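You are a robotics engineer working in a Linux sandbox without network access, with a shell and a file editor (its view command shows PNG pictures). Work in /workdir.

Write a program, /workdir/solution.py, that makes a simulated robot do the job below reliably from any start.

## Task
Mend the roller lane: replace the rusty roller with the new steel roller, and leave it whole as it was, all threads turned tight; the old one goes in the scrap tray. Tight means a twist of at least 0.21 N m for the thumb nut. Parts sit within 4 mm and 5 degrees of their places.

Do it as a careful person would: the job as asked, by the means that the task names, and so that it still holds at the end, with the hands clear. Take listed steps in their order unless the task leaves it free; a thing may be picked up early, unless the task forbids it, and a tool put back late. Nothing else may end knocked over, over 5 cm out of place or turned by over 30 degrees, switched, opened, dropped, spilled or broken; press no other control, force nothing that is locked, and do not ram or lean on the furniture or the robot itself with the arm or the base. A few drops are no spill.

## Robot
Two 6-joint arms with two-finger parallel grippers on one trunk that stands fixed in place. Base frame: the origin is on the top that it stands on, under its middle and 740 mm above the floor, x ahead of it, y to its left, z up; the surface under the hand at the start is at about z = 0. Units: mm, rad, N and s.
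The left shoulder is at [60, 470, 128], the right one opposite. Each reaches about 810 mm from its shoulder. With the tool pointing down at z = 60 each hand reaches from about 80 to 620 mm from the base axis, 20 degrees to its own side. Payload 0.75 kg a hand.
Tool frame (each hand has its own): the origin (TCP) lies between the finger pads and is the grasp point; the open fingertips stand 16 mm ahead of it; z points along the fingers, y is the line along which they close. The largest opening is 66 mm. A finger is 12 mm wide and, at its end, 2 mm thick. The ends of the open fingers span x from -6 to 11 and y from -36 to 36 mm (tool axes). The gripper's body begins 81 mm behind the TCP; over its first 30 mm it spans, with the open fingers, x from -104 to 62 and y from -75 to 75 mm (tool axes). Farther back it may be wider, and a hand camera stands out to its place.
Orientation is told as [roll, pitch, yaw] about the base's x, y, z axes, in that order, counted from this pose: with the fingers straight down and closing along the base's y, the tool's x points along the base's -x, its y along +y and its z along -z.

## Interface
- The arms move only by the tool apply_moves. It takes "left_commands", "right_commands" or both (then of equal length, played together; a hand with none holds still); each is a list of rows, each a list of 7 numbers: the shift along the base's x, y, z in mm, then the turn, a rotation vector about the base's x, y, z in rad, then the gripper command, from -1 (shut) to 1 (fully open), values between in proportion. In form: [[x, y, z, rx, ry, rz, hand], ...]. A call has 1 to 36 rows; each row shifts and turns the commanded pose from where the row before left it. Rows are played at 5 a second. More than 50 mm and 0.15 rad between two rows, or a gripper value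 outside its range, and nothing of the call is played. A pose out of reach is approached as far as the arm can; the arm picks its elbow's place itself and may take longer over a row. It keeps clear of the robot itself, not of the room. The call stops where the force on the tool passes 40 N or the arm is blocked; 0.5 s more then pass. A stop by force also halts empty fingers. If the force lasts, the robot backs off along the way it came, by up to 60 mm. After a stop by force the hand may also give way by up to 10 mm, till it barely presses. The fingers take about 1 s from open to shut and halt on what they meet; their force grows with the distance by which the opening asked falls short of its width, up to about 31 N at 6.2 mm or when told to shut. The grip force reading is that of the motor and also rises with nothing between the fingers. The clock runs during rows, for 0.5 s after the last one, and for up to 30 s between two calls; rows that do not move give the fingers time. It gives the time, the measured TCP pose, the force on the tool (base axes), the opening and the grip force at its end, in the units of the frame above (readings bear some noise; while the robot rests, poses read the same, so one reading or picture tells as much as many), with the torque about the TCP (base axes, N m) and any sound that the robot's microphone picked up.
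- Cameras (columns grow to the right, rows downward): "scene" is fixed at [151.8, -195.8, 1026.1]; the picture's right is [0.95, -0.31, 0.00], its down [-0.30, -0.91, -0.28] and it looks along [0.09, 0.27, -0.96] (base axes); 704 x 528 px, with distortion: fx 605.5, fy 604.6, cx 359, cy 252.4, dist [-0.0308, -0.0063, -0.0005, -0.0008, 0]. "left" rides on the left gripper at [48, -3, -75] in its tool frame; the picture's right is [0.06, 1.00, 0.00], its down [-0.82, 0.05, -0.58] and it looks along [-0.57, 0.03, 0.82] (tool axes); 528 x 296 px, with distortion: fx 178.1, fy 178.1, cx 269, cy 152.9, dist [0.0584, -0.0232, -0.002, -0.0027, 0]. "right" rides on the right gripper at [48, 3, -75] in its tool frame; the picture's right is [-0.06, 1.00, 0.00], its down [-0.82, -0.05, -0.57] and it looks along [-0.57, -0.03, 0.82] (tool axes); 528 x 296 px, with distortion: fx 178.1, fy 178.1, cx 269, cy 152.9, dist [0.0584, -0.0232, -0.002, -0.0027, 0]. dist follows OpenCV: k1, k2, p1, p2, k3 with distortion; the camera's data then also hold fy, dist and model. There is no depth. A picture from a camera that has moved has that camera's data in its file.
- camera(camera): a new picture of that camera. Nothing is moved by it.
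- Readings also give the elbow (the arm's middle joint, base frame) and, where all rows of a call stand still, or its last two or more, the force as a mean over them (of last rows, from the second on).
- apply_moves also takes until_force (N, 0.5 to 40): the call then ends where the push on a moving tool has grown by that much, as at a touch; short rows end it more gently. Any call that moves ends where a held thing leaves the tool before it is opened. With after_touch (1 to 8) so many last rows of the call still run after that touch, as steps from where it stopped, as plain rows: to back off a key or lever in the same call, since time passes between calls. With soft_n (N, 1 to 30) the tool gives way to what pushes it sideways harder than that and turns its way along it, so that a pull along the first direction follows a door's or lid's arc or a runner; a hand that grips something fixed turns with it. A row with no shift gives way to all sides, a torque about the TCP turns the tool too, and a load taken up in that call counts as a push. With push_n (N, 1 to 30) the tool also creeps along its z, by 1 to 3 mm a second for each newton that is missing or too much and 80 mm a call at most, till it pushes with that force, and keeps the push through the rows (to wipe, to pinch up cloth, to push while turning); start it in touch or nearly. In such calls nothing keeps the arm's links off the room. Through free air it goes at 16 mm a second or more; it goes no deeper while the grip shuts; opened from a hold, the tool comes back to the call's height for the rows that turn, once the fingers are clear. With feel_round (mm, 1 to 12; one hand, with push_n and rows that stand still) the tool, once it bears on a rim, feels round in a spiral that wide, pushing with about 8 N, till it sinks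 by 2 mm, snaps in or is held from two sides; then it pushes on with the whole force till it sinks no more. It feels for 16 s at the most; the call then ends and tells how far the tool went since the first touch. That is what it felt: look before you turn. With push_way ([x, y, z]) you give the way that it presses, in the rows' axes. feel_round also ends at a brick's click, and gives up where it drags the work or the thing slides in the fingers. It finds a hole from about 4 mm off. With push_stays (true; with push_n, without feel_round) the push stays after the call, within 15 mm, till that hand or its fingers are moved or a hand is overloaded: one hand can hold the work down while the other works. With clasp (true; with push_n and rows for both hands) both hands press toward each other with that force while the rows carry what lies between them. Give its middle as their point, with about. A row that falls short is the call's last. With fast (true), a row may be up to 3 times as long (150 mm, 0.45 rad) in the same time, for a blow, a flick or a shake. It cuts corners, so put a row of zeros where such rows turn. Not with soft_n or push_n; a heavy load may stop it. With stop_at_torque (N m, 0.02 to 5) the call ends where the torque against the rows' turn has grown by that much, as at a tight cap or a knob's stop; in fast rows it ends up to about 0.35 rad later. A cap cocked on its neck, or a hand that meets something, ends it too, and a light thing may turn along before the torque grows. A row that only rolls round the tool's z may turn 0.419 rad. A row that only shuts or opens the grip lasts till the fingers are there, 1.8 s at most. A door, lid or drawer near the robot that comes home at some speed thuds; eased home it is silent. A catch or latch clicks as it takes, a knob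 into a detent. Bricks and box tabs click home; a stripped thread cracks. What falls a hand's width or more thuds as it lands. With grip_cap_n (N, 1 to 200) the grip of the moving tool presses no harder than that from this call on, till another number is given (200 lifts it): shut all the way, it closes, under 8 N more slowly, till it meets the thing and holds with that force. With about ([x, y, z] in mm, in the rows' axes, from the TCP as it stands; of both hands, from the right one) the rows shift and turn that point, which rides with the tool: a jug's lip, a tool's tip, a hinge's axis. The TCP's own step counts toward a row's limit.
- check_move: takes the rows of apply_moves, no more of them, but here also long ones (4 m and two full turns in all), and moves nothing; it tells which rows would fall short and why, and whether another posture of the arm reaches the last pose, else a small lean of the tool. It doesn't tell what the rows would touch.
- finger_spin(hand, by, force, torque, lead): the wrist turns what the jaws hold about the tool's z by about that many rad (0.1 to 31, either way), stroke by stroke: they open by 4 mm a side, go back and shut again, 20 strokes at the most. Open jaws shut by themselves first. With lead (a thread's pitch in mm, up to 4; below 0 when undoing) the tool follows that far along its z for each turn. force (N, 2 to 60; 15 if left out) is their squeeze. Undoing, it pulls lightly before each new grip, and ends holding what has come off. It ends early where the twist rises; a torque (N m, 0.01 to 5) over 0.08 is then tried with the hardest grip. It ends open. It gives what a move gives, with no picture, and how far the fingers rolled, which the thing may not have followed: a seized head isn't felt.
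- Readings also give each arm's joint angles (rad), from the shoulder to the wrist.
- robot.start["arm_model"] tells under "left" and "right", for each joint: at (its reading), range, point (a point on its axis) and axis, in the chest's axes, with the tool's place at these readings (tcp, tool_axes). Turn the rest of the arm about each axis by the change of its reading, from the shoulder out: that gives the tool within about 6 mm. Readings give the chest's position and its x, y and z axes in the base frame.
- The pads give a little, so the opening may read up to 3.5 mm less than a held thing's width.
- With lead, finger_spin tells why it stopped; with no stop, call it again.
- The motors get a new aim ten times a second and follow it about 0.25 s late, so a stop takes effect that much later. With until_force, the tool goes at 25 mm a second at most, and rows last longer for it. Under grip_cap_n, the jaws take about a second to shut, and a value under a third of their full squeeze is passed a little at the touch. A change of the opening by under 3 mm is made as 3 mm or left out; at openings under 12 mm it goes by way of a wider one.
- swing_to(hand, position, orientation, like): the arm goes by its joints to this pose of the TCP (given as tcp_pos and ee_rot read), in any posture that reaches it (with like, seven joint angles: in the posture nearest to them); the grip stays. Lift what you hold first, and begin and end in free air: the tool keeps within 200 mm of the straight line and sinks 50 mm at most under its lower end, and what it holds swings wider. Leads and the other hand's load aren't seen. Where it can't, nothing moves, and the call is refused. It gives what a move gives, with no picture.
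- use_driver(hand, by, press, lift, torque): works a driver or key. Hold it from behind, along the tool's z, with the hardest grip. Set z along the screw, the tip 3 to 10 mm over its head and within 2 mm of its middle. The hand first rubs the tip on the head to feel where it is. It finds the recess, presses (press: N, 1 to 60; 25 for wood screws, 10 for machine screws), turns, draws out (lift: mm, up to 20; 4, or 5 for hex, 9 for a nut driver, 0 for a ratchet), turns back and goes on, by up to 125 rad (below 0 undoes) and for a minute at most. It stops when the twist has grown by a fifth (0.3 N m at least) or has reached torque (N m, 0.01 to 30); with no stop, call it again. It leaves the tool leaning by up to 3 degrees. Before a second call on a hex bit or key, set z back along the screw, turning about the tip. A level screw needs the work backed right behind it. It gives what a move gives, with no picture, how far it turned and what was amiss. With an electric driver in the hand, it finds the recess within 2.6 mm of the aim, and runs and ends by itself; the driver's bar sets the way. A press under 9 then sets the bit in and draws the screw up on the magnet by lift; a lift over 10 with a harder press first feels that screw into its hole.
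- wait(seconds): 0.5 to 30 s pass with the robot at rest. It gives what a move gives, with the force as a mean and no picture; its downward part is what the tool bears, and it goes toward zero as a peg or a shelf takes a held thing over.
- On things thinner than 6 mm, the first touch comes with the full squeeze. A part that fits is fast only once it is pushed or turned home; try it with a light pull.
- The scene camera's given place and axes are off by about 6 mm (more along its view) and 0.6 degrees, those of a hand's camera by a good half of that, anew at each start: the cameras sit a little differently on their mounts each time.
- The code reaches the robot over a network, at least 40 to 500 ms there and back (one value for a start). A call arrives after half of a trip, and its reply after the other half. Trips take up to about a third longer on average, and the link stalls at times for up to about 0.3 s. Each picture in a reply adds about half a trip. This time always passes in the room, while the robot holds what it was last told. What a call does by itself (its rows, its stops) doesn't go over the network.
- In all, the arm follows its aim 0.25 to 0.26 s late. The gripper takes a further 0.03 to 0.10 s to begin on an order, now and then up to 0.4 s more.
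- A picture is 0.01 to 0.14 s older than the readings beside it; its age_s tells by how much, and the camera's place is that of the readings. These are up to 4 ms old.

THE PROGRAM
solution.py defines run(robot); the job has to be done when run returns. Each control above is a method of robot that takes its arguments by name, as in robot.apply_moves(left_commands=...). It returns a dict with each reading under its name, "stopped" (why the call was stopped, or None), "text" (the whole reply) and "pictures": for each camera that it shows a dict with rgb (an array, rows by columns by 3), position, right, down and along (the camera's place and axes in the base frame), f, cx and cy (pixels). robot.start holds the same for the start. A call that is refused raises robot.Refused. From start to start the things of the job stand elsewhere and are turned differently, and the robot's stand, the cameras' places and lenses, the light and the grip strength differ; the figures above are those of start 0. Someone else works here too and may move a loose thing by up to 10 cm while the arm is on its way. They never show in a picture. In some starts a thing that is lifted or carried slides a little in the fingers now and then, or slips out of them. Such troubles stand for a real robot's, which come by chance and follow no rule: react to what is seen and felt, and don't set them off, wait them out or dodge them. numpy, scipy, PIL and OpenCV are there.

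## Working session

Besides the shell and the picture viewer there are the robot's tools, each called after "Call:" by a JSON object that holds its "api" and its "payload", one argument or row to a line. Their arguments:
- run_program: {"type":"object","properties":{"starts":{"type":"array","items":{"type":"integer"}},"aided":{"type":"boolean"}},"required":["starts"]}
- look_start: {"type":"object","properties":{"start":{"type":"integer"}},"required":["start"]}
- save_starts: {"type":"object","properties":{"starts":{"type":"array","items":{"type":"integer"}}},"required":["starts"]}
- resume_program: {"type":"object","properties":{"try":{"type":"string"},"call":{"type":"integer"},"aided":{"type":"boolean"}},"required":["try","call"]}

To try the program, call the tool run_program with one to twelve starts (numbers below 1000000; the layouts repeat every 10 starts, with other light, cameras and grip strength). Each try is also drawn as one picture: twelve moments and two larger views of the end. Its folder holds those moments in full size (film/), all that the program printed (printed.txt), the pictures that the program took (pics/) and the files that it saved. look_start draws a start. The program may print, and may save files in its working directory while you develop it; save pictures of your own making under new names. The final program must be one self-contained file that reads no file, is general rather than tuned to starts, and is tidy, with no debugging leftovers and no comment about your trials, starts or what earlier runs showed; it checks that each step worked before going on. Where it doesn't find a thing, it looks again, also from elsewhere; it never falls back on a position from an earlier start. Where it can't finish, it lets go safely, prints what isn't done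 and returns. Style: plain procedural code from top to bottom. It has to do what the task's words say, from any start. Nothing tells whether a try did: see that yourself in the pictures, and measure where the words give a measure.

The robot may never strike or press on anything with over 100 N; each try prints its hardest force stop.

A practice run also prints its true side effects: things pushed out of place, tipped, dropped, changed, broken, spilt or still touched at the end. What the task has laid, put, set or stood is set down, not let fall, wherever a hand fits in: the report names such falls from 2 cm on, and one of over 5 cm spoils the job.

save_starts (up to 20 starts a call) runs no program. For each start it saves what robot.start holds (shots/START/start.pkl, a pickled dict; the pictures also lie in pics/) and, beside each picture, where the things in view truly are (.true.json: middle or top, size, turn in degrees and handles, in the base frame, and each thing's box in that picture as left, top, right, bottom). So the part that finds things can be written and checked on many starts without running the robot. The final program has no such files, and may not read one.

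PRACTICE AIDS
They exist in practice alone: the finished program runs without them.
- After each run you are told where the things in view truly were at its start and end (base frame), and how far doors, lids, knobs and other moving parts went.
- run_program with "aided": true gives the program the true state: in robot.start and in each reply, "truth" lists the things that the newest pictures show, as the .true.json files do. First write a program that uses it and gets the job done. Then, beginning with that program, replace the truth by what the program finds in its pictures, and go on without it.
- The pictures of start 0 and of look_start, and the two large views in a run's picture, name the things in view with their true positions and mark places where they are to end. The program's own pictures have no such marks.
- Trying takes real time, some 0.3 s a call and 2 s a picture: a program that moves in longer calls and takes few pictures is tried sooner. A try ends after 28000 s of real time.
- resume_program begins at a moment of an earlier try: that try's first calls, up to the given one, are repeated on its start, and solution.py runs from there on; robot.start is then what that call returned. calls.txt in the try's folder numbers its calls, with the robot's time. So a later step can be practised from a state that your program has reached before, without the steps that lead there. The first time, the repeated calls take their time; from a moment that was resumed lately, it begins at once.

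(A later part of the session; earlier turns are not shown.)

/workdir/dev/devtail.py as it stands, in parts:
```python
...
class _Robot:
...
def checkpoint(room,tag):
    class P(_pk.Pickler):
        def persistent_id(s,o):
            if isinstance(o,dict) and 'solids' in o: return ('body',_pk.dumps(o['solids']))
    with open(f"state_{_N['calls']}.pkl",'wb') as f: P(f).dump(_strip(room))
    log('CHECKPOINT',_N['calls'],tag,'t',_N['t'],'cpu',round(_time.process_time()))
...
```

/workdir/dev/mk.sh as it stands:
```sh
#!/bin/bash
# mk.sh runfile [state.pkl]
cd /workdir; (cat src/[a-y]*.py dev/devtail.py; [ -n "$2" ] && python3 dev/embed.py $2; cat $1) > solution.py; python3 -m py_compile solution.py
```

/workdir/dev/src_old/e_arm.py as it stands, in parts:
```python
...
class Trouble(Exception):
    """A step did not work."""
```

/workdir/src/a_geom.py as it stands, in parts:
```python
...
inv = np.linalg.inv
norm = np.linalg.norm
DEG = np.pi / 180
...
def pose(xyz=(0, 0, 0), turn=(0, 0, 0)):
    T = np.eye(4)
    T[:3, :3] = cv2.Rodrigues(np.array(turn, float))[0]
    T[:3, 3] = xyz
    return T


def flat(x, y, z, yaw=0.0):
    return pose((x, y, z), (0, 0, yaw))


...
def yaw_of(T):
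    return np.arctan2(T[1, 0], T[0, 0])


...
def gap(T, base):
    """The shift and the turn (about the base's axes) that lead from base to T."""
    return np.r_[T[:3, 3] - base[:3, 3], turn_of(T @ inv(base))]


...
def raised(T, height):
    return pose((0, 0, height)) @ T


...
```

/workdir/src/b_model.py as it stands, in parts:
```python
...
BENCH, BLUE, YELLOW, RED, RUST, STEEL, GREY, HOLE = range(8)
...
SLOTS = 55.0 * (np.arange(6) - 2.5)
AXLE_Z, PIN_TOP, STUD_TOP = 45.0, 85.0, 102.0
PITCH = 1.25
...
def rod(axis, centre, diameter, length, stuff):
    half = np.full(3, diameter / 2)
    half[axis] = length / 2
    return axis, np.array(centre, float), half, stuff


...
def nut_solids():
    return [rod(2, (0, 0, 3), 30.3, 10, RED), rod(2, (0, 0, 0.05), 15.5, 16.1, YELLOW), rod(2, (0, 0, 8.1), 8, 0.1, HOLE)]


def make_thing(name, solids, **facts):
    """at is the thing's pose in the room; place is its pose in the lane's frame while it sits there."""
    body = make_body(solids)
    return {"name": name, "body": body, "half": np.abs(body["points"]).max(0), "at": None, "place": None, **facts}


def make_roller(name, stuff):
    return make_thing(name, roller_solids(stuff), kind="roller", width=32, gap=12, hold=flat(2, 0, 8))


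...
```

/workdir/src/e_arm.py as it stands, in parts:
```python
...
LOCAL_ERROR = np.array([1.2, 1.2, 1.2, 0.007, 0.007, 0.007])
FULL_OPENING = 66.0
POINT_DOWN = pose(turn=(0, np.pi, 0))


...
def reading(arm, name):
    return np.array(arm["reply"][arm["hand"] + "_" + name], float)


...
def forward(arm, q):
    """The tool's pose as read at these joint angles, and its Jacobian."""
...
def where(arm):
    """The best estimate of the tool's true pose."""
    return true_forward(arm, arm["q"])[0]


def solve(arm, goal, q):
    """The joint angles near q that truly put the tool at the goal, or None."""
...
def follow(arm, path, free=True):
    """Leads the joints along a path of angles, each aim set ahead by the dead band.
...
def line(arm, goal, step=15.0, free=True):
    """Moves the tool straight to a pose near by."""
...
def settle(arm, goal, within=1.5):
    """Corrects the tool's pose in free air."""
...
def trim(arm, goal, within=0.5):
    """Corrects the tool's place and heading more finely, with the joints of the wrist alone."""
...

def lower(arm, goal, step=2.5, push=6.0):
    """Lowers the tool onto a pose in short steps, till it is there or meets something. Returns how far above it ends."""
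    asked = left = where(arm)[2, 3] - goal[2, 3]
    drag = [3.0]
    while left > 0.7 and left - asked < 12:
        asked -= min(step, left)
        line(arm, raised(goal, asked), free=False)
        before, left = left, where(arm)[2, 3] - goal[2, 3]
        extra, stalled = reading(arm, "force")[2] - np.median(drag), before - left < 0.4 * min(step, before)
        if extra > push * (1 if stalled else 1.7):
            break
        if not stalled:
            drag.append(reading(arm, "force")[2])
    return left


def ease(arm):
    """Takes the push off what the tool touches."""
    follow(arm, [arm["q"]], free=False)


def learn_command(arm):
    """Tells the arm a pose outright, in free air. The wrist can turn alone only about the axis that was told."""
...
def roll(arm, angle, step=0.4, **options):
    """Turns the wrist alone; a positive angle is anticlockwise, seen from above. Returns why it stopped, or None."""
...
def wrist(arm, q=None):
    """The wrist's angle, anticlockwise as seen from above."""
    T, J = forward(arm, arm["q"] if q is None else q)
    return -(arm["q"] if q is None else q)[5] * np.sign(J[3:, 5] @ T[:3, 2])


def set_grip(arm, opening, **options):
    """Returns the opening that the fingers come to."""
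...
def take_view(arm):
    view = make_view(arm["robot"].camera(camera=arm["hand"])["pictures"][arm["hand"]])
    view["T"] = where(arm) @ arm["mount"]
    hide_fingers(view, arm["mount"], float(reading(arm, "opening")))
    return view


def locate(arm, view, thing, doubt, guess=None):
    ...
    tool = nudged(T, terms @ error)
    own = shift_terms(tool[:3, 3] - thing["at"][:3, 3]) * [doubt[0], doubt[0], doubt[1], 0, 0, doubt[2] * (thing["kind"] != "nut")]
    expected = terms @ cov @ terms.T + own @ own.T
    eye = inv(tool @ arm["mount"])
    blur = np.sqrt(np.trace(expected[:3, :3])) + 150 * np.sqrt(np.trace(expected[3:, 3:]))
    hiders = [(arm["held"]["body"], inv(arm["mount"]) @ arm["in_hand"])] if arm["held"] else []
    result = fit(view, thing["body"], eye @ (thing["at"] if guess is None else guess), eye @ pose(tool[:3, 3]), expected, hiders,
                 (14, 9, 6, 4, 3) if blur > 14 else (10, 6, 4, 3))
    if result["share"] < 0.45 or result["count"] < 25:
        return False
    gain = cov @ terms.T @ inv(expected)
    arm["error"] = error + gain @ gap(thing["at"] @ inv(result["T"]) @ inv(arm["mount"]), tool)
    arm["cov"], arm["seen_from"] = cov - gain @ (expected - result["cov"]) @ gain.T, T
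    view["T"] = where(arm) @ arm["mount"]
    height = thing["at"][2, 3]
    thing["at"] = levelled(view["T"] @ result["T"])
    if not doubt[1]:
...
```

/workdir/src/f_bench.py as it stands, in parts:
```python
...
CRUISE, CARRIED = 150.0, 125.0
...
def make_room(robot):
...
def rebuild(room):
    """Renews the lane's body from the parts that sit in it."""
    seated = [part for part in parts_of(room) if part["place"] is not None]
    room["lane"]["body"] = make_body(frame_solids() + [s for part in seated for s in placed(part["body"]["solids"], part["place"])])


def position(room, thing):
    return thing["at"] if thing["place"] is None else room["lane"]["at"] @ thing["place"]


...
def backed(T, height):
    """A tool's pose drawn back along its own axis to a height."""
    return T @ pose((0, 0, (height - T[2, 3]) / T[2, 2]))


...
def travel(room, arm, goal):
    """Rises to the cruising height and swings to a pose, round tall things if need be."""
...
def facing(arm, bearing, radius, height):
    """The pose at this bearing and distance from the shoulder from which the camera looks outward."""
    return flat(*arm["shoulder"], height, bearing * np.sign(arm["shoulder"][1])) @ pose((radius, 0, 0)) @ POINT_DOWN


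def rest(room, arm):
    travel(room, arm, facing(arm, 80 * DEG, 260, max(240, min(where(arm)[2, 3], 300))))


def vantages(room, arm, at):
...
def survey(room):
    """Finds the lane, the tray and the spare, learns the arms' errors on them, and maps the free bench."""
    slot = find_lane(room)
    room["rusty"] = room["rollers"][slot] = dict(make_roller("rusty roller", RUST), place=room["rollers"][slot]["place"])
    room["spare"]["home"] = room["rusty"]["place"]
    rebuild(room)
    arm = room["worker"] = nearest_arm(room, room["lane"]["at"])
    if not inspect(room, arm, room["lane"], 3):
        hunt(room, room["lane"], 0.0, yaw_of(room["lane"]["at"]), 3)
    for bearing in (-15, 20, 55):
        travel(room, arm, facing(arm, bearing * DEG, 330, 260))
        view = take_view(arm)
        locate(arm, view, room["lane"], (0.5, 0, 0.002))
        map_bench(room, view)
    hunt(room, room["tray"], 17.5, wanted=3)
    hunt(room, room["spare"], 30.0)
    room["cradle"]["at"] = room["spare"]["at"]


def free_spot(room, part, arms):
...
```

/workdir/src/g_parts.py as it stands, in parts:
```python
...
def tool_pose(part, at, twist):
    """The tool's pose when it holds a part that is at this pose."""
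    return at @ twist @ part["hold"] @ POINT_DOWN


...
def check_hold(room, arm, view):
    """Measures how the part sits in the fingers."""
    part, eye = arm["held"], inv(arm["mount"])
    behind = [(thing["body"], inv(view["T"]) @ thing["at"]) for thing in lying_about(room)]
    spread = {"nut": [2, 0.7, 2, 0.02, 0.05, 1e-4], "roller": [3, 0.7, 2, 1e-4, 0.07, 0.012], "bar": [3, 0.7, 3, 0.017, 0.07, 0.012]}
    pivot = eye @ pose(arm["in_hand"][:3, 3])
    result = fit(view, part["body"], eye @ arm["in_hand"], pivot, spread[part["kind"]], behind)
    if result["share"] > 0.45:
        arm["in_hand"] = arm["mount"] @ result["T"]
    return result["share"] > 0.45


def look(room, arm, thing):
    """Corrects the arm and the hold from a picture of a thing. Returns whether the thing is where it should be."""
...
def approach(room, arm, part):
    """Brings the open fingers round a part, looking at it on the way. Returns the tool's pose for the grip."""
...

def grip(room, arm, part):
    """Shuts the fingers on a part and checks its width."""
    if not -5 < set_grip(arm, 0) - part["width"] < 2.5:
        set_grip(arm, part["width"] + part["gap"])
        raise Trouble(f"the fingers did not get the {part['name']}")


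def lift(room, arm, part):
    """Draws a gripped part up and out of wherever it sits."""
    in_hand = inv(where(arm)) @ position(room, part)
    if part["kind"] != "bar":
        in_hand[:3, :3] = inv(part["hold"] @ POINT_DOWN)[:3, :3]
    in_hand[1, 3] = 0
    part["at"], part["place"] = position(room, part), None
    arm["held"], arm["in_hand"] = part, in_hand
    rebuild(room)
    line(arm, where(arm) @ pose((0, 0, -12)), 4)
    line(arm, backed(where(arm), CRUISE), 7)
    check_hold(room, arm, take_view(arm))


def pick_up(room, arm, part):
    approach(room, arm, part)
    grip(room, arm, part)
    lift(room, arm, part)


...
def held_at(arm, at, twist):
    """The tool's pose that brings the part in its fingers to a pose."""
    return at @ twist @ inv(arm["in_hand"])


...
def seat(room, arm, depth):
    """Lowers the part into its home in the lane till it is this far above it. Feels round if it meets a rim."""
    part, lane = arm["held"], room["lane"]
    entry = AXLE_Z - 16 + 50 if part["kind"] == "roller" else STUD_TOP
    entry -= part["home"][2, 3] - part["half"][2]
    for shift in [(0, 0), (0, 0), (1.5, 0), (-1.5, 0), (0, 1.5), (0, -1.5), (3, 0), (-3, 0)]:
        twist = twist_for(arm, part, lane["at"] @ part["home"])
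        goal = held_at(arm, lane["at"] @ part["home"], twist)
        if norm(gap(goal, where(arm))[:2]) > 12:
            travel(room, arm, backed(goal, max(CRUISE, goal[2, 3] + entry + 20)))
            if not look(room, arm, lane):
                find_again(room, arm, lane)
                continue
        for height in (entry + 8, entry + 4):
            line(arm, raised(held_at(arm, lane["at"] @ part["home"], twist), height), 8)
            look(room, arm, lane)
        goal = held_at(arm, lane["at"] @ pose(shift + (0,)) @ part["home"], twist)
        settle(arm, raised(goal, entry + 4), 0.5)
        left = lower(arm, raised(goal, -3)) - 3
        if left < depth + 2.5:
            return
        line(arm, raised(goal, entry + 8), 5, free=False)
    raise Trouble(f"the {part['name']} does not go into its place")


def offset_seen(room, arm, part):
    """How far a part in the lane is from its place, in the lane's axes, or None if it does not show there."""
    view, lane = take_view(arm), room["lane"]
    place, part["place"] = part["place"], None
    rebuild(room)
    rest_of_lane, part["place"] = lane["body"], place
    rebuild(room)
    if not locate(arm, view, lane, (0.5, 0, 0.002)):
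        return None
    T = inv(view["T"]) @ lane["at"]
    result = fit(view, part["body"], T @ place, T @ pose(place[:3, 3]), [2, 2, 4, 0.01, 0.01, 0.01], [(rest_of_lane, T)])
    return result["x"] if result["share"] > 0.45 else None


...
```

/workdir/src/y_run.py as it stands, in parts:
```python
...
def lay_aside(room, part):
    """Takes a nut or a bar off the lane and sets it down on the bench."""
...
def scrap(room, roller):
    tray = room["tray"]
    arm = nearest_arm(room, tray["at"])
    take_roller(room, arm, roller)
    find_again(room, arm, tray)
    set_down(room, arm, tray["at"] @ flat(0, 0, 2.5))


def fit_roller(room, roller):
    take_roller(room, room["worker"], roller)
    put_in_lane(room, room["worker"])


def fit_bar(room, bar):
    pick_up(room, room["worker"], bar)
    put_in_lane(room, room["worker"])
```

View /workdir/dev/z.png

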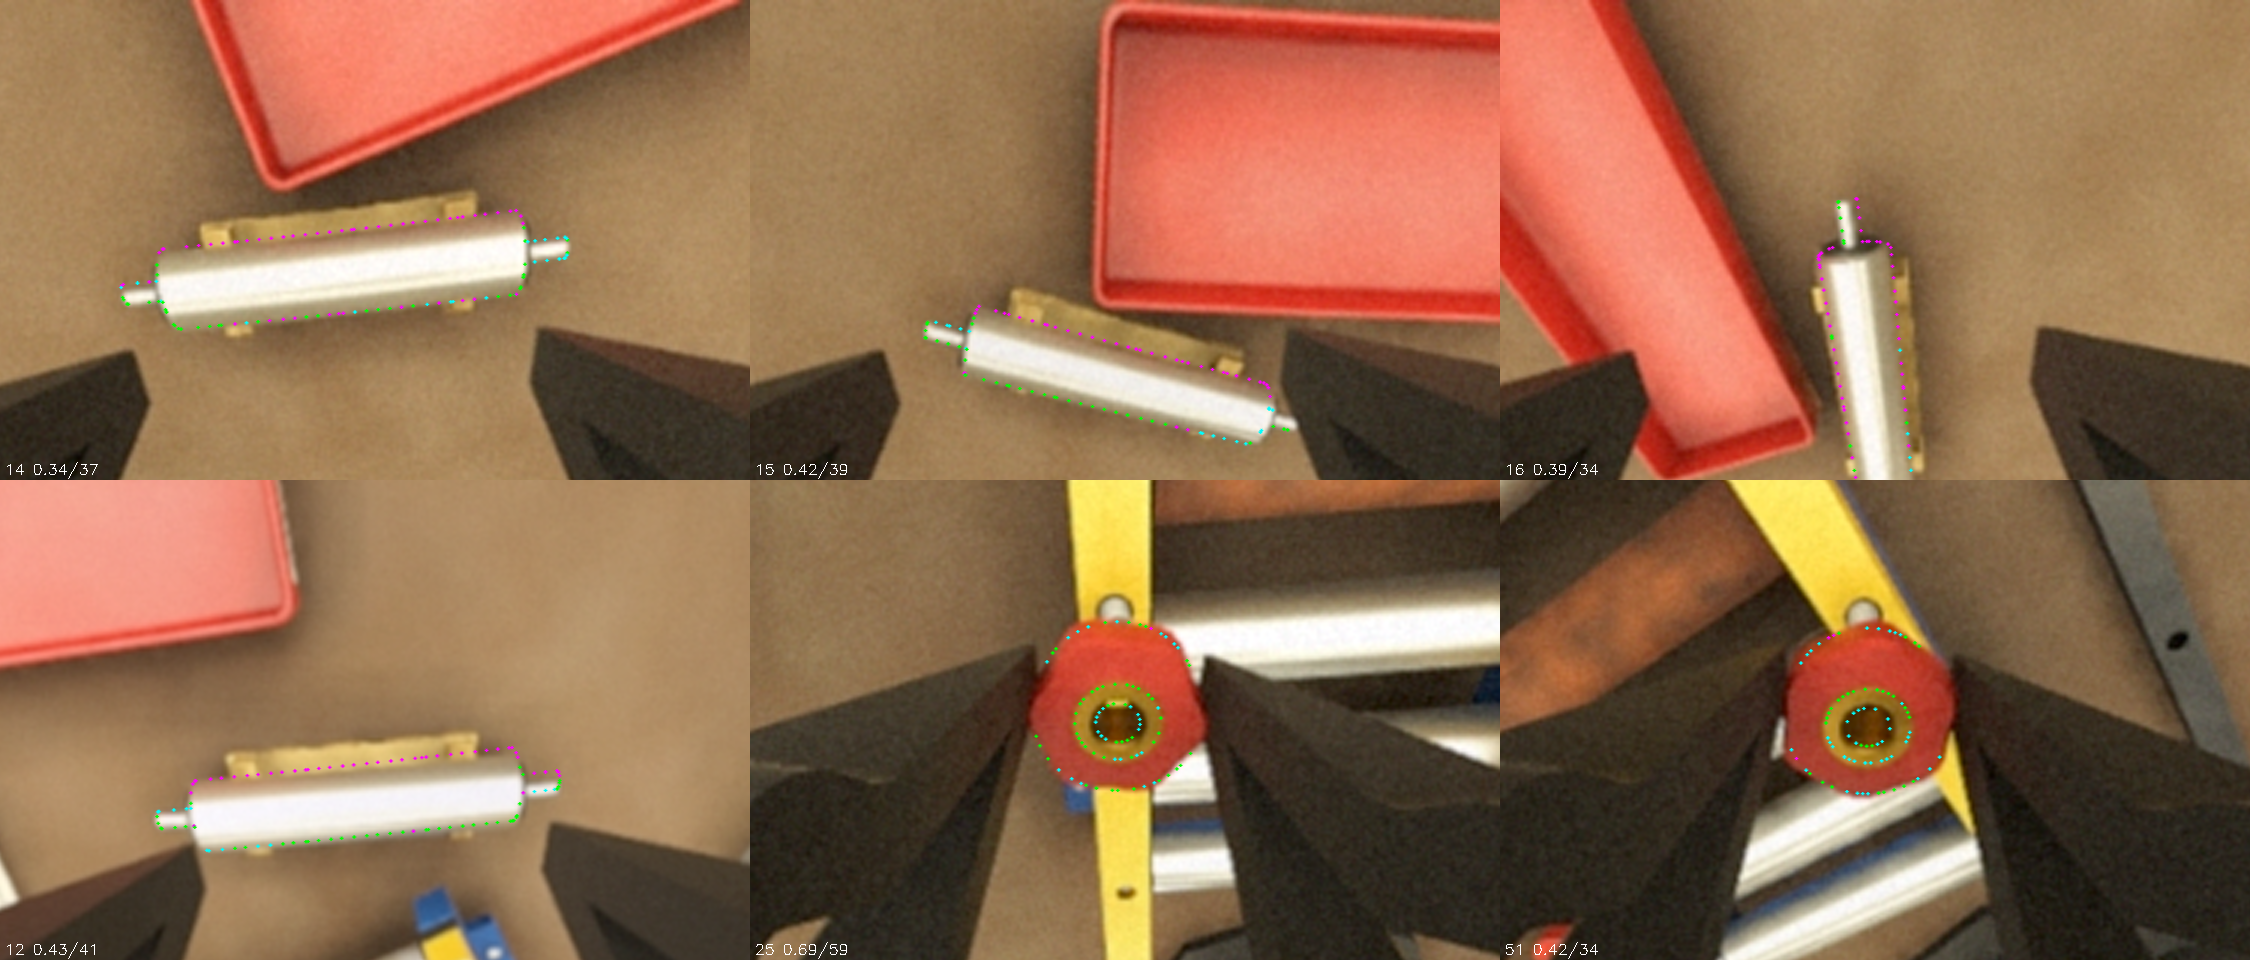

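```bash
cd /workdir && python3 - <<'E'
p='src/e_arm.py'; s=open(p).read()
a=s.index('def lower'); b=s.index('def ease')
s=s[:a]+'''def lower(arm, goal, step=2.5, stiff_wrist=False):
    """Lowers the tool onto a pose in short steps, till it is there or meets something. Returns how far above it ends.

    With a stiff wrist it goes straight down from where it is, which keeps its place best over a short way.
    """
    asked = left = height = where(arm)[2, 3] - goal[2, 3]
    start, slope = arm["q"], np.r_[np.linalg.solve(forward(arm, arm["q"])[1][:3, :3], [0, 0, -1]), 0, 0, 0]
    drag = [3.0]
    while left > 0.7 and left - asked < 12:
        asked -= min(step, left)
        if stiff_wrist:
            follow(arm, [start + slope * (height - asked)], free=False)
        else:
            line(arm, raised(goal, asked), free=False)
        before, left = left, where(arm)[2, 3] - goal[2, 3]
        stalled = before - left < 0.4 * min(step, before)
        if reading(arm, "force")[2] - np.median(drag) > (TOUCH if stalled else 1.7 * TOUCH):
            break
        if not stalled:
            drag.append(reading(arm, "force")[2])
    return left


'''+s[b:]
s=s.replace("FULL_OPENING = 66.0\n","FULL_OPENING = 66.0\nTOUCH = 6.0\n")
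s=s.replace('''    if result["share"] < 0.45 or result["count"] < 25:''','''    if result["share"] < thing["share"] or result["count"] < 25:''')
open(p,'w').write(s)

p='src/b_model.py'; s=open(p).read()
s=s.replace('''"at": None, "place": None, **facts}''','''"at": None, "place": None,
            "share": 0.45, **facts}''')
s=s.replace('''gap=12, hold=flat(2, 0, 8))''','''gap=12, hold=flat(2, 0, 8),
                      share=0.3 if stuff == STEEL else 0.4)''')
s=s.replace("rod(2, (0, 0, 3), 30.3, 10, RED), rod(2, (0, 0, 0.05), 15.5, 16.1, YELLOW), rod(2, (0, 0, 8.1), 8, 0.1, HOLE)","rod(2, (0, 0, 3), 30, 10, RED), rod(2, (0, 0, 0.05), 15.5, 16.1, YELLOW), rod(2, (0, 0, 8.1), 9.2, 0.1, HOLE)")
open(p,'w').write(s)

p='src/f_bench.py'; s=open(p).read()
s=s.replace('''    room["cradle"]["at"] = room["spare"]["at"]
''','''    room["cradle"]["at"] = room["spare"]["at"]
    rest(room, room["arms"][arm is room["arms"][0]])
''')
s=s.replace('''def rest(room, arm):
    travel(room, arm, facing(arm, 80 * DEG, 260, max(240, min(where(arm)[2, 3], 300))))''','''def rest(room, arm):
    goal = facing(arm, 80 * DEG, 260, np.clip(where(arm)[2, 3], 240, 300))
    if norm(gap(goal, where(arm))[:3]) > 40:
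        travel(room, arm, goal)''')
open(p,'w').write(s)

p='src/g_parts.py'; s=open(p).read()
s=s.replace('''    if result["share"] > 0.45:
        arm["in_hand"] = arm["mount"] @ result["T"]
    return result["share"] > 0.45''','''    if result["share"] > part["share"]:
        arm["in_hand"] = arm["mount"] @ result["T"]
    return result["share"] > part["share"]''')
a=s.index('def grip(room'); b=s.index('def pick_up')
s=s[:a]+'''def grip(room, arm, part):
    """Shuts the fingers on a part, checks its width, and notes how it sits in them."""
    if not -5 < set_grip(arm, 0) - part["width"] < 2.5:
        set_grip(arm, part["width"] + part["gap"])
        raise Trouble(f"the fingers did not get the {part['name']}")
    arm["in_hand"] = inv(where(arm)) @ position(room, part)
    arm["in_hand"][1, 3] = 0
    if part["kind"] != "bar":
        arm["in_hand"][:3, :3] = inv(part["hold"] @ POINT_DOWN)[:3, :3]


def lift(room, arm, part):
    """Draws a gripped part up and out of wherever it sits."""
    part["at"], part["place"], arm["held"] = position(room, part), None, part
    rebuild(room)
    line(arm, where(arm) @ pose((0, 0, -12)), 4)
    line(arm, backed(where(arm), CRUISE), 7)
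    check_hold(room, arm, take_view(arm))


'''+s[b:]
a=s.index('        for height in (entry + 8'); b=s.index('def offset_seen')
s=s[:a]+'''        line(arm, raised(held_at(arm, lane["at"] @ part["home"], twist), entry + 7), 8)
        look(room, arm, lane)
        goal = held_at(arm, lane["at"] @ pose(shift + (0,)) @ part["home"], twist)
        settle(arm, raised(goal, entry + 3.5))
        trim(arm, goal)
        if lower(arm, raised(goal, entry - 4.5), 2.0, stiff_wrist=True) < 1.5 and lower(arm, raised(goal, -4)) < depth + 6.5:
            return
        line(arm, raised(goal, entry + 10), 5, free=False)
    raise Trouble(f"the {part['name']} does not go into its place")


'''+s[b:]
s=s.replace("def offset_seen(room, arm, part):","def offset_seen(room, arm, part, play):").replace("[2, 2, 4, 0.01, 0.01, 0.01], [(rest_of_lane, T)])","[play, play, 4, 0.01, 0.01, 0.01], [(rest_of_lane, T)])").replace("offset_seen(room, arm, part)\n","offset_seen(room, arm, part, 2.0)\n")
s=s.replace('''return result["x"] if result["share"] > 0.45 else None''','''return result["x"] if result["share"] > part["share"] else None''')
s=s.replace('''    entry = AXLE_Z - 16 + 50 if part["kind"] == "roller" else STUD_TOP
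    entry -= part["home"][2, 3] - part["half"][2]
''','''    entry = (SIDE_TOP if part["kind"] == "roller" else STUD_TOP) - (part["home"][2, 3] - part["half"][2])
''')
open(p,'w').write(s)
p='src/b_model.py'; s=open(p).read()
s=s.replace("AXLE_Z, PIN_TOP, STUD_TOP = 45.0, 85.0, 102.0","AXLE_Z, SIDE_TOP, PIN_TOP, STUD_TOP = 45.0, 50.0, 85.0, 102.0")
open(p,'w').write(s)
E
cat > src/h_nut.py <<'E'


# ---------------------------------------------------------------- the thumb nuts

STROKE = 2.7
THREAD = 8.0


def set_nut_height(room, nut, height):
    nut["place"] = raised(nut["home"], np.clip(height, 0, THREAD))
    rebuild(room)


def nut_height(nut):
    """How far a nut on its stud is above its seat."""
    return nut["place"][2, 3] - nut["home"][2, 3]


def regrip(room, arm, nut, angle):
    """Opens the fingers, turns the wrist to an angle clear of the rail, looks at the nut and grips it anew."""
    ease(arm)
    set_grip(arm, nut["width"] + nut["gap"])
    line(arm, raised(where(arm), 7))
    roll(arm, angle - wrist(arm))
    offset = offset_seen(room, arm, nut, 0.3)
    if offset is None:
        raise Trouble(f"the {nut['name']} is not on its stud")
    set_nut_height(room, nut, nut_height(nut) + offset[2])
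    at = position(room, nut)
    goal = tool_pose(nut, at, flat(0, 0, 0, yaw_of(where(arm) @ POINT_DOWN) - yaw_of(at)))
    settle(arm, goal)
    trim(arm, goal, 0.8)
    grip(room, arm, nut)


def turn_nut(room, arm, nut, angle, step, **options):
    """Turns the gripped nut till the wrist is at an angle. Returns why it stopped short, or None."""
    before = wrist(arm)
    stopped = roll(arm, angle - before, step, **options)
    set_nut_height(room, nut, nut_height(nut) + PITCH * (wrist(arm) - before) / (2 * np.pi))
    return stopped


def comes_off(arm):
    """Pulls lightly. A free nut rises with the hand."""
    start = where(arm)
    line(arm, raised(start, 3), 1.5, free=False)
    if where(arm)[2, 3] - start[2, 3] > 1.5:
        line(arm, raised(start, 6), 1.5, free=False)
    if where(arm)[2, 3] - start[2, 3] > 3.8:
        return True
    line(arm, start, free=False)
    return False


def unscrew(room, arm, nut):
    learn_command(arm)
    approach(room, arm, nut)
    for _ in range(14):
        regrip(room, arm, nut, -STROKE)
        if turn_nut(room, arm, nut, STROKE, 0.4):
            raise Trouble(f"the {nut['name']} does not turn")
        if nut_height(nut) == THREAD and comes_off(arm):
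            return lift(room, arm, nut)
    raise Trouble(f"the {nut['name']} does not come off")


def start_nut(room, arm, nut):
    learn_command(arm)
    pick_up(room, arm, nut)
    seat(room, arm, THREAD)
    arm["held"] = None
    set_nut_height(room, nut, THREAD)
    turn_nut(room, arm, nut, -STROKE, 0.2)


def run_down(room, arm, nut):
    for _ in range(14):
        regrip(room, arm, nut, STROKE)
        if turn_nut(room, arm, nut, -STROKE, 0.3 if nut_height(nut) > 2.2 else 0.1, stop_at_torque=0.12):
            return
    raise Trouble(f"the {nut['name']} does not come down")
E
cat > dev/x6.py <<'E'
def run(robot):
    robot=_Robot(robot); room=make_room(robot)
    try:
        survey(room); checkpoint(room,'survey')
        for stack in room['stacks']:
            for part in stack:
                lay_aside(room,part); checkpoint(room,part['name'])
        scrap(room,room['rusty']); checkpoint(room,'scrap')
        fit_roller(room,room['spare']); checkpoint(room,'spare')
        arm=room['worker']
        for stack in room['stacks']:
            for part in stack[:0:-1]:
                fit_bar(room,part); checkpoint(room,part['name'])
        nut=room['stacks'][0][0]
        start_nut(room,arm,nut); checkpoint(room,'started')
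        run_down(room,arm,nut); checkpoint(room,'down')
    except Trouble as e: print(e)
E
dev/mk.sh dev/x6.py
```

```text
(no output)
```

Call:
{"api": "run_program", "payload": {
  "starts": [7,0,9],
  "aided": true
}}

```text
start 7: the program ran to its end; ended at 344 s after 198 calls; force stops 0; side effects: lane nut1 is still touched; picture: runs/015_start7/film.png
truly, at the start (base frame, mm): roller lane frame middle [234.0, 192.0, 51.0], turned -89.0 degrees; steel roller middle [232.0, 330.0, 45.0], turned -89.0 degrees; steel roller middle [233.0, 275.0, 45.0], turned -89.0 degrees; steel roller middle [234.0, 220.0, 45.0], turned -89.0 degrees; steel roller middle [355.0, -76.0, 30.0], turned -90.0 degrees; steel roller middle [236.0, 110.0, 45.0], turned -89.0 degrees; steel roller middle [237.0, 55.0, 45.0], turned -89.0 degrees; keeper bar middle [149.0, 191.0, 56.0], turned -89.0 degrees; guide rail middle [149.0, 191.0, 75.0], turned -89.0 degrees; keeper bar middle [320.0, 194.0, 56.0], turned -89.0 degrees; guide rail middle [320.0, 194.0, 75.0], turned -89.0 degrees; thumb nut middle [149.0, 191.0, 96.0], turned -89.0 degrees; thumb nut middle [320.0, 194.0, 96.0], turned -89.0 degrees; rusty roller middle [235.0, 165.0, 45.0], turned -89.0 degrees; scrap tray top [342.0, -186.0, 4.0], turned -85.0 degrees; roller lane leaflet middle [665.0, 225.0, 133.0], turned -87.0 degrees
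truly, at the end (base frame, mm): roller lane frame middle [234.0, 192.0, 51.0], turned -89.0 degrees; steel roller middle [232.0, 330.0, 45.0], turned -89.0 degrees; steel roller middle [233.0, 275.0, 45.0], turned -89.0 degrees; steel roller middle [234.0, 220.0, 45.0], turned -89.0 degrees; steel roller middle [355.0, -76.0, 30.0], turned -90.0 degrees; steel roller middle [236.0, 110.0, 45.0], turned -89.0 degrees; steel roller middle [237.0, 55.0, 45.0], turned -89.0 degrees; keeper bar middle [149.0, 191.0, 56.0], turned -89.0 degrees; guide rail middle [149.0, 191.0, 75.0], turned -89.0 degrees; keeper bar middle [320.0, 194.0, 56.0], turned -89.0 degrees; guide rail middle [320.0, 194.0, 75.0], turned -89.0 degrees; thumb nut middle [149.0, 191.0, 96.0], turned -89.0 degrees; thumb nut middle [320.0, 193.0, 104.0], turned -97.0 degrees; rusty roller middle [235.0, 165.0, 45.0], turned -89.0 degrees; scrap tray top [342.0, -186.0, 4.0], turned -85.0 degrees; roller lane leaflet middle [665.0, 225.0, 133.0], turned -87.0 degrees
the far thumb nut does not come off

start 0: the program ran to its end; ended at 804 s after 555 calls; force stops 0; side effects: lane rusty is still touched; picture: runs/015_start0/film.png
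truly, at the start (base frame, mm): roller lane frame middle [199.0, 149.0, 51.0], turned -91.0 degrees; steel roller middle [203.0, 286.0, 45.0], turned -91.0 degrees; steel roller middle [201.0, 231.0, 45.0], turned -91.0 degrees; steel roller middle [200.0, 176.0, 45.0], turned -91.0 degrees; steel roller middle [355.0, -76.0, 30.0], turned -90.0 degrees; steel roller middle [197.0, 66.0, 45.0], turned -91.0 degrees; steel roller middle [196.0, 11.0, 45.0], turned -91.0 degrees; keeper bar middle [114.0, 151.0, 56.0], turned -91.0 degrees; guide rail middle [114.0, 151.0, 75.0], turned -91.0 degrees; keeper bar middle [285.0, 146.0, 56.0], turned -91.0 degrees; guide rail middle [285.0, 146.0, 75.0], turned -91.0 degrees; thumb nut middle [114.0, 151.0, 96.0], turned -91.0 degrees; thumb nut middle [285.0, 146.0, 96.0], turned -91.0 degrees; rusty roller middle [199.0, 121.0, 45.0], turned -91.0 degrees; scrap tray top [351.0, -203.0, 4.0], turned -105.0 degrees; scrap tray middle [351.0, -203.0, 18.0], turned -105.0 degrees
truly, at the end (base frame, mm): roller lane frame middle [199.0, 149.0, 51.0], turned -92.0 degrees; steel roller middle [203.0, 285.0, 45.0], turned -92.0 degrees; steel roller middle [201.0, 230.0, 45.0], turned -92.0 degrees; steel roller middle [200.0, 175.0, 45.0], turned -92.0 degrees; steel roller middle [355.0, -74.0, 30.0], turned -90.0 degrees; steel roller middle [197.0, 66.0, 45.0], turned -92.0 degrees; steel roller middle [196.0, 11.0, 45.0], turned -92.0 degrees; keeper bar middle [471.0, 618.0, 6.0], turned 170.0 degrees; guide rail middle [375.0, 546.0, 13.0], turned 0.0 degrees; keeper bar middle [448.0, 337.0, 6.0], turned -70.0 degrees; guide rail middle [409.0, 265.0, 13.0], turned -69.0 degrees; thumb nut middle [381.0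, 77.0, 8.0], turned -16.0 degrees; thumb nut middle [379.0, 147.0, 8.0], turned -42.0 degrees; rusty roller middle [306.0, -122.0, 54.0], turned 161.0 degrees; scrap tray top [351.0, -203.0, 4.0], turned -105.0 degrees; scrap tray middle [351.0, -203.0, 18.0], turned -105.0 degrees
something is in the way of the rusty roller

start 9: the program ran to its end; ended at 542 s after 403 calls; force stops 0; side effects: none; picture: runs/015_start9/film.png
truly, at the start (base frame, mm): roller lane frame middle [397.0, 387.0, 51.0], turned -121.0 degrees; steel roller middle [468.0, 506.0, 45.0], turned -121.0 degrees; steel roller middle [440.0, 458.0, 45.0], turned -121.0 degrees; steel roller middle [412.0, 411.0, 45.0], turned -121.0 degrees; steel roller middle [355.0, -76.0, 30.0], turned -90.0 degrees; steel roller middle [355.0, 316.0, 45.0], turned -121.0 degrees; steel roller middle [327.0, 269.0, 45.0], turned -121.0 degrees; keeper bar middle [324.0, 431.0, 56.0], turned -121.0 degrees; guide rail middle [324.0, 431.0, 75.0], turned -121.0 degrees; keeper bar middle [471.0, 344.0, 56.0], turned -121.0 degrees; guide rail middle [471.0, 344.0, 75.0], turned -121.0 degrees; thumb nut middle [324.0, 431.0, 96.0], turned -121.0 degrees; thumb nut middle [471.0, 344.0, 96.0], turned -121.0 degrees; rusty roller middle [383.0, 364.0, 45.0], turned -121.0 degrees; scrap tray top [277.0, -182.0, 4.0], turned 103.0 degrees; scrap tray middle [277.0, -182.0, 18.0], turned 103.0 degrees
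truly, at the end (base frame, mm): roller lane frame middle [397.0, 387.0, 51.0], turned -121.0 degrees; steel roller middle [467.0, 505.0, 45.0], turned -121.0 degrees; steel roller middle [439.0, 458.0, 45.0], turned -121.0 degrees; steel roller middle [411.0, 410.0, 45.0], turned -121.0 degrees; steel roller middle [355.0, -76.0, 30.0], turned -90.0 degrees; steel roller middle [327.0, 269.0, 45.0], turned -121.0 degrees; keeper bar middle [324.0, 431.0, 56.0], turned -121.0 degrees; guide rail middle [537.0, 646.0, 13.0], turned -41.0 degrees; keeper bar middle [468.0, 640.0, 6.0], turned -41.0 degrees; guide rail middle [306.0, 78.0, 13.0], turned -11.0 degrees; thumb nut middle [276.0, 186.0, 8.0], turned -106.0 degrees; thumb nut middle [366.0, 136.0, 8.0], turned -55.0 degrees; rusty roller middle [383.0, 363.0, 45.0], turned -121.0 degrees; scrap tray top [277.0, -182.0, 4.0], turned 103.0 degrees
there is no free place for the near keeper bar
```

```bash
cd /workdir && ls && ls runs | tail -20 && wc -l src/* dev/* 2>/dev/null | tail -40
```

```text
__pycache__
dev
pics
runs
shots
solution.py
src
start0
005_start18
005_start2
005_start7
006_start7
007_start7
008_start7
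009_start2
009_start7
010_start7
011_start0
011_start2
011_start4
011_start9
012_start4
012_start9
013_start9
014_start9
015_start0
015_start7
015_start9
     65 src/a_geom.py
     93 src/b_model.py
    271 src/c_vision.py
     56 src/d_fingers.py
    301 src/e_arm.py
    315 src/f_bench.py
    178 src/g_parts.py
     82 src/h_nut.py
     45 src/y_run.py
     35 dev/base0.py
    114 dev/devtail.py
      3 dev/embed.py
      3 dev/mk.sh
     10 dev/mounts.pkl
     16 dev/ov.py
     14 dev/show.py
      0 dev/src_old
      8 dev/t1.py
     67 dev/t2.py
     15 dev/t3.py
     18 dev/t4.py
     76 dev/v.py
     19 dev/x1.py
     37 dev/x2.py
     50 dev/x3.py
     17 dev/x4.py
     16 dev/x5.py
     17 dev/x6.py
     11 dev/x7.py
  12176 dev/z.png
      6 dev/z.py
  14134 total
```

```bash
cd /workdir && cat src/a_geom.py src/b_model.py
```

```text
import cv2
import numpy as np
from scipy.spatial.transform import Rotation

inv = np.linalg.inv
norm = np.linalg.norm
DEG = np.pi / 180


class Trouble(Exception):
    """A step did not work."""


# ---------------------------------------------------------------- poses (4 x 4, mm)

def pose(xyz=(0, 0, 0), turn=(0, 0, 0)):
    T = np.eye(4)
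    T[:3, :3] = cv2.Rodrigues(np.array(turn, float))[0]
    T[:3, 3] = xyz
    return T


def flat(x, y, z, yaw=0.0):
    return pose((x, y, z), (0, 0, yaw))


def turn_of(T):
    return Rotation.from_matrix(T[:3, :3]).as_rotvec()


def yaw_of(T):
    return np.arctan2(T[1, 0], T[0, 0])


def apply(T, points):
    return np.asarray(points, float) @ T[:3, :3].T + T[:3, 3]


def gap(T, base):
    """The shift and the turn (about the base's axes) that lead from base to T."""
    return np.r_[T[:3, 3] - base[:3, 3], turn_of(T @ inv(base))]


def nudged(T, step):
    """T shifted and turned about its own origin by a gap."""
    out = pose(turn=step[3:]) @ T
    out[:3, 3] = T[:3, 3] + step[:3]
    return out


def raised(T, height):
    return pose((0, 0, height)) @ T


def levelled(T):
    return flat(*T[:3, 3], yaw_of(T))


def wrap(angle, period=2 * np.pi):
    return (angle + period / 2) % period - period / 2


def ramp(x, low, high):
    return np.clip((x - low) / (high - low), 0, 1)


# ---------------------------------------------------------------- the things, in mm
# The lane's frame: x along the bars, y along the rollers, z up from the bench.
# A part's frame: in its middle, x along its length, z up.

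BENCH, BLUE, YELLOW, RED, RUST, STEEL, GREY, HOLE = range(8)

SIDE_Y, PIN_X = 85.5, 110.0
SLOTS = 55.0 * (np.arange(6) - 2.5)
AXLE_Z, SIDE_TOP, PIN_TOP, STUD_TOP = 45.0, 50.0, 85.0, 102.0
PITCH = 1.25


def box(centre, size, stuff):
    return None, np.array(centre, float), np.array(size, float) / 2, stuff


def rod(axis, centre, diameter, length, stuff):
    half = np.full(3, diameter / 2)
    half[axis] = length / 2
    return axis, np.array(centre, float), half, stuff


def make_body(solids):
    """A body is a list of boxes and rods, with points along their sharp edges."""
    points, tangents = [], []
    for axis, centre, half, _ in solids:
        for k in range(3) if axis is None else [axis]:
            along, u, v = np.roll(np.eye(3), -k, 0)
            if axis is None:
                steps = np.arange(0.5 - half[k], half[k], 1.0)
                for a, b in ((-1, -1), (-1, 1), (1, -1), (1, 1)):
                    points.append(centre + half * (a * u + b * v) + np.outer(steps, along))
                    tangents.append(np.tile(along, (len(steps), 1)))
            else:
                angles = np.linspace(0, 2 * np.pi, max(24, int(6 * half[k - 1])), endpoint=False)[:, None]
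                for end in (-1, 1):
                    points.append(centre + half * (end * along + np.cos(angles) * u + np.sin(angles) * v))
                    tangents.append(np.cos(angles) * v - np.sin(angles) * u)
    return {"solids": solids, "points": np.vstack(points), "tangents": np.vstack(tangents)}


def placed(solids, T):
    """The solids at a pose that is turned by quarter turns only."""
    swap = np.round(np.abs(T[:3, :3]))
    return [(axis if axis is None else int(swap[:, axis].argmax()), apply(T, centre), swap @ half, stuff)
            for axis, centre, half, stuff in solids]


def frame_solids():
    solids = [box((x, 0, 9.5), (36, 221, 19), BLUE) for x in (-PIN_X, PIN_X)]
    teeth = np.r_[-164, np.c_[SLOTS - 5.8, SLOTS + 5.8].ravel(), 164].reshape(-1, 2)
    for y in (-SIDE_Y, SIDE_Y):
        solids.append(box((0, y, 29.5), (328, 18, 23), BLUE))
        solids += [box(((a + b) / 2, y, 45.5), (b - a, 18, 9), BLUE) for a, b in teeth]
        solids.append(rod(2, (0, y, STUD_TOP - 7.5), 8, 14, STEEL))
        solids += [rod(2, (x, y, PIN_TOP - 4), 6, 6, STEEL) for x in (-PIN_X, PIN_X)]
    return solids


def roller_solids(stuff):
    return [rod(0, (0, 0, 0), 32, 143.5, stuff), rod(0, (0, 0, 0), 8, 184, STEEL)]


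def bar_solids(height, stuff):
    holes = [rod(2, (x, 0, height / 2), size, 0.1, HOLE) for x, size in ((-PIN_X, 7), (0, 9.6), (PIN_X, 7))]
    return [box((0, 0, 0), (330, 18, height), stuff)] + holes


def nut_solids():
    return [rod(2, (0, 0, 3), 30, 10, RED), rod(2, (0, 0, 0.05), 15.5, 16.1, YELLOW), rod(2, (0, 0, 8.1), 9.2, 0.1, HOLE)]


def make_thing(name, solids, **facts):
    """at is the thing's pose in the room; place is its pose in the lane's frame while it sits there."""
    body = make_body(solids)
    return {"name": name, "body": body, "half": np.abs(body["points"]).max(0), "at": None, "place": None,
            "share": 0.45, **facts}


def make_roller(name, stuff):
    return make_thing(name, roller_solids(stuff), kind="roller", width=32, gap=12, hold=flat(2, 0, 8),
                      share=0.3 if stuff == STEEL else 0.4)


def make_bar(name, height, stuff, home):
    return make_thing(name, bar_solids(height, stuff), kind="bar", width=18, gap=16, hold=flat(3.8, 0, 18.5 - height / 2 + (height > 20) * 4),
                      home=home, place=home)


def make_nut(name, home):
    return make_thing(name, nut_solids(), kind="nut", width=30, gap=12, hold=flat(0, 0, 11.5), home=home, place=home)
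```

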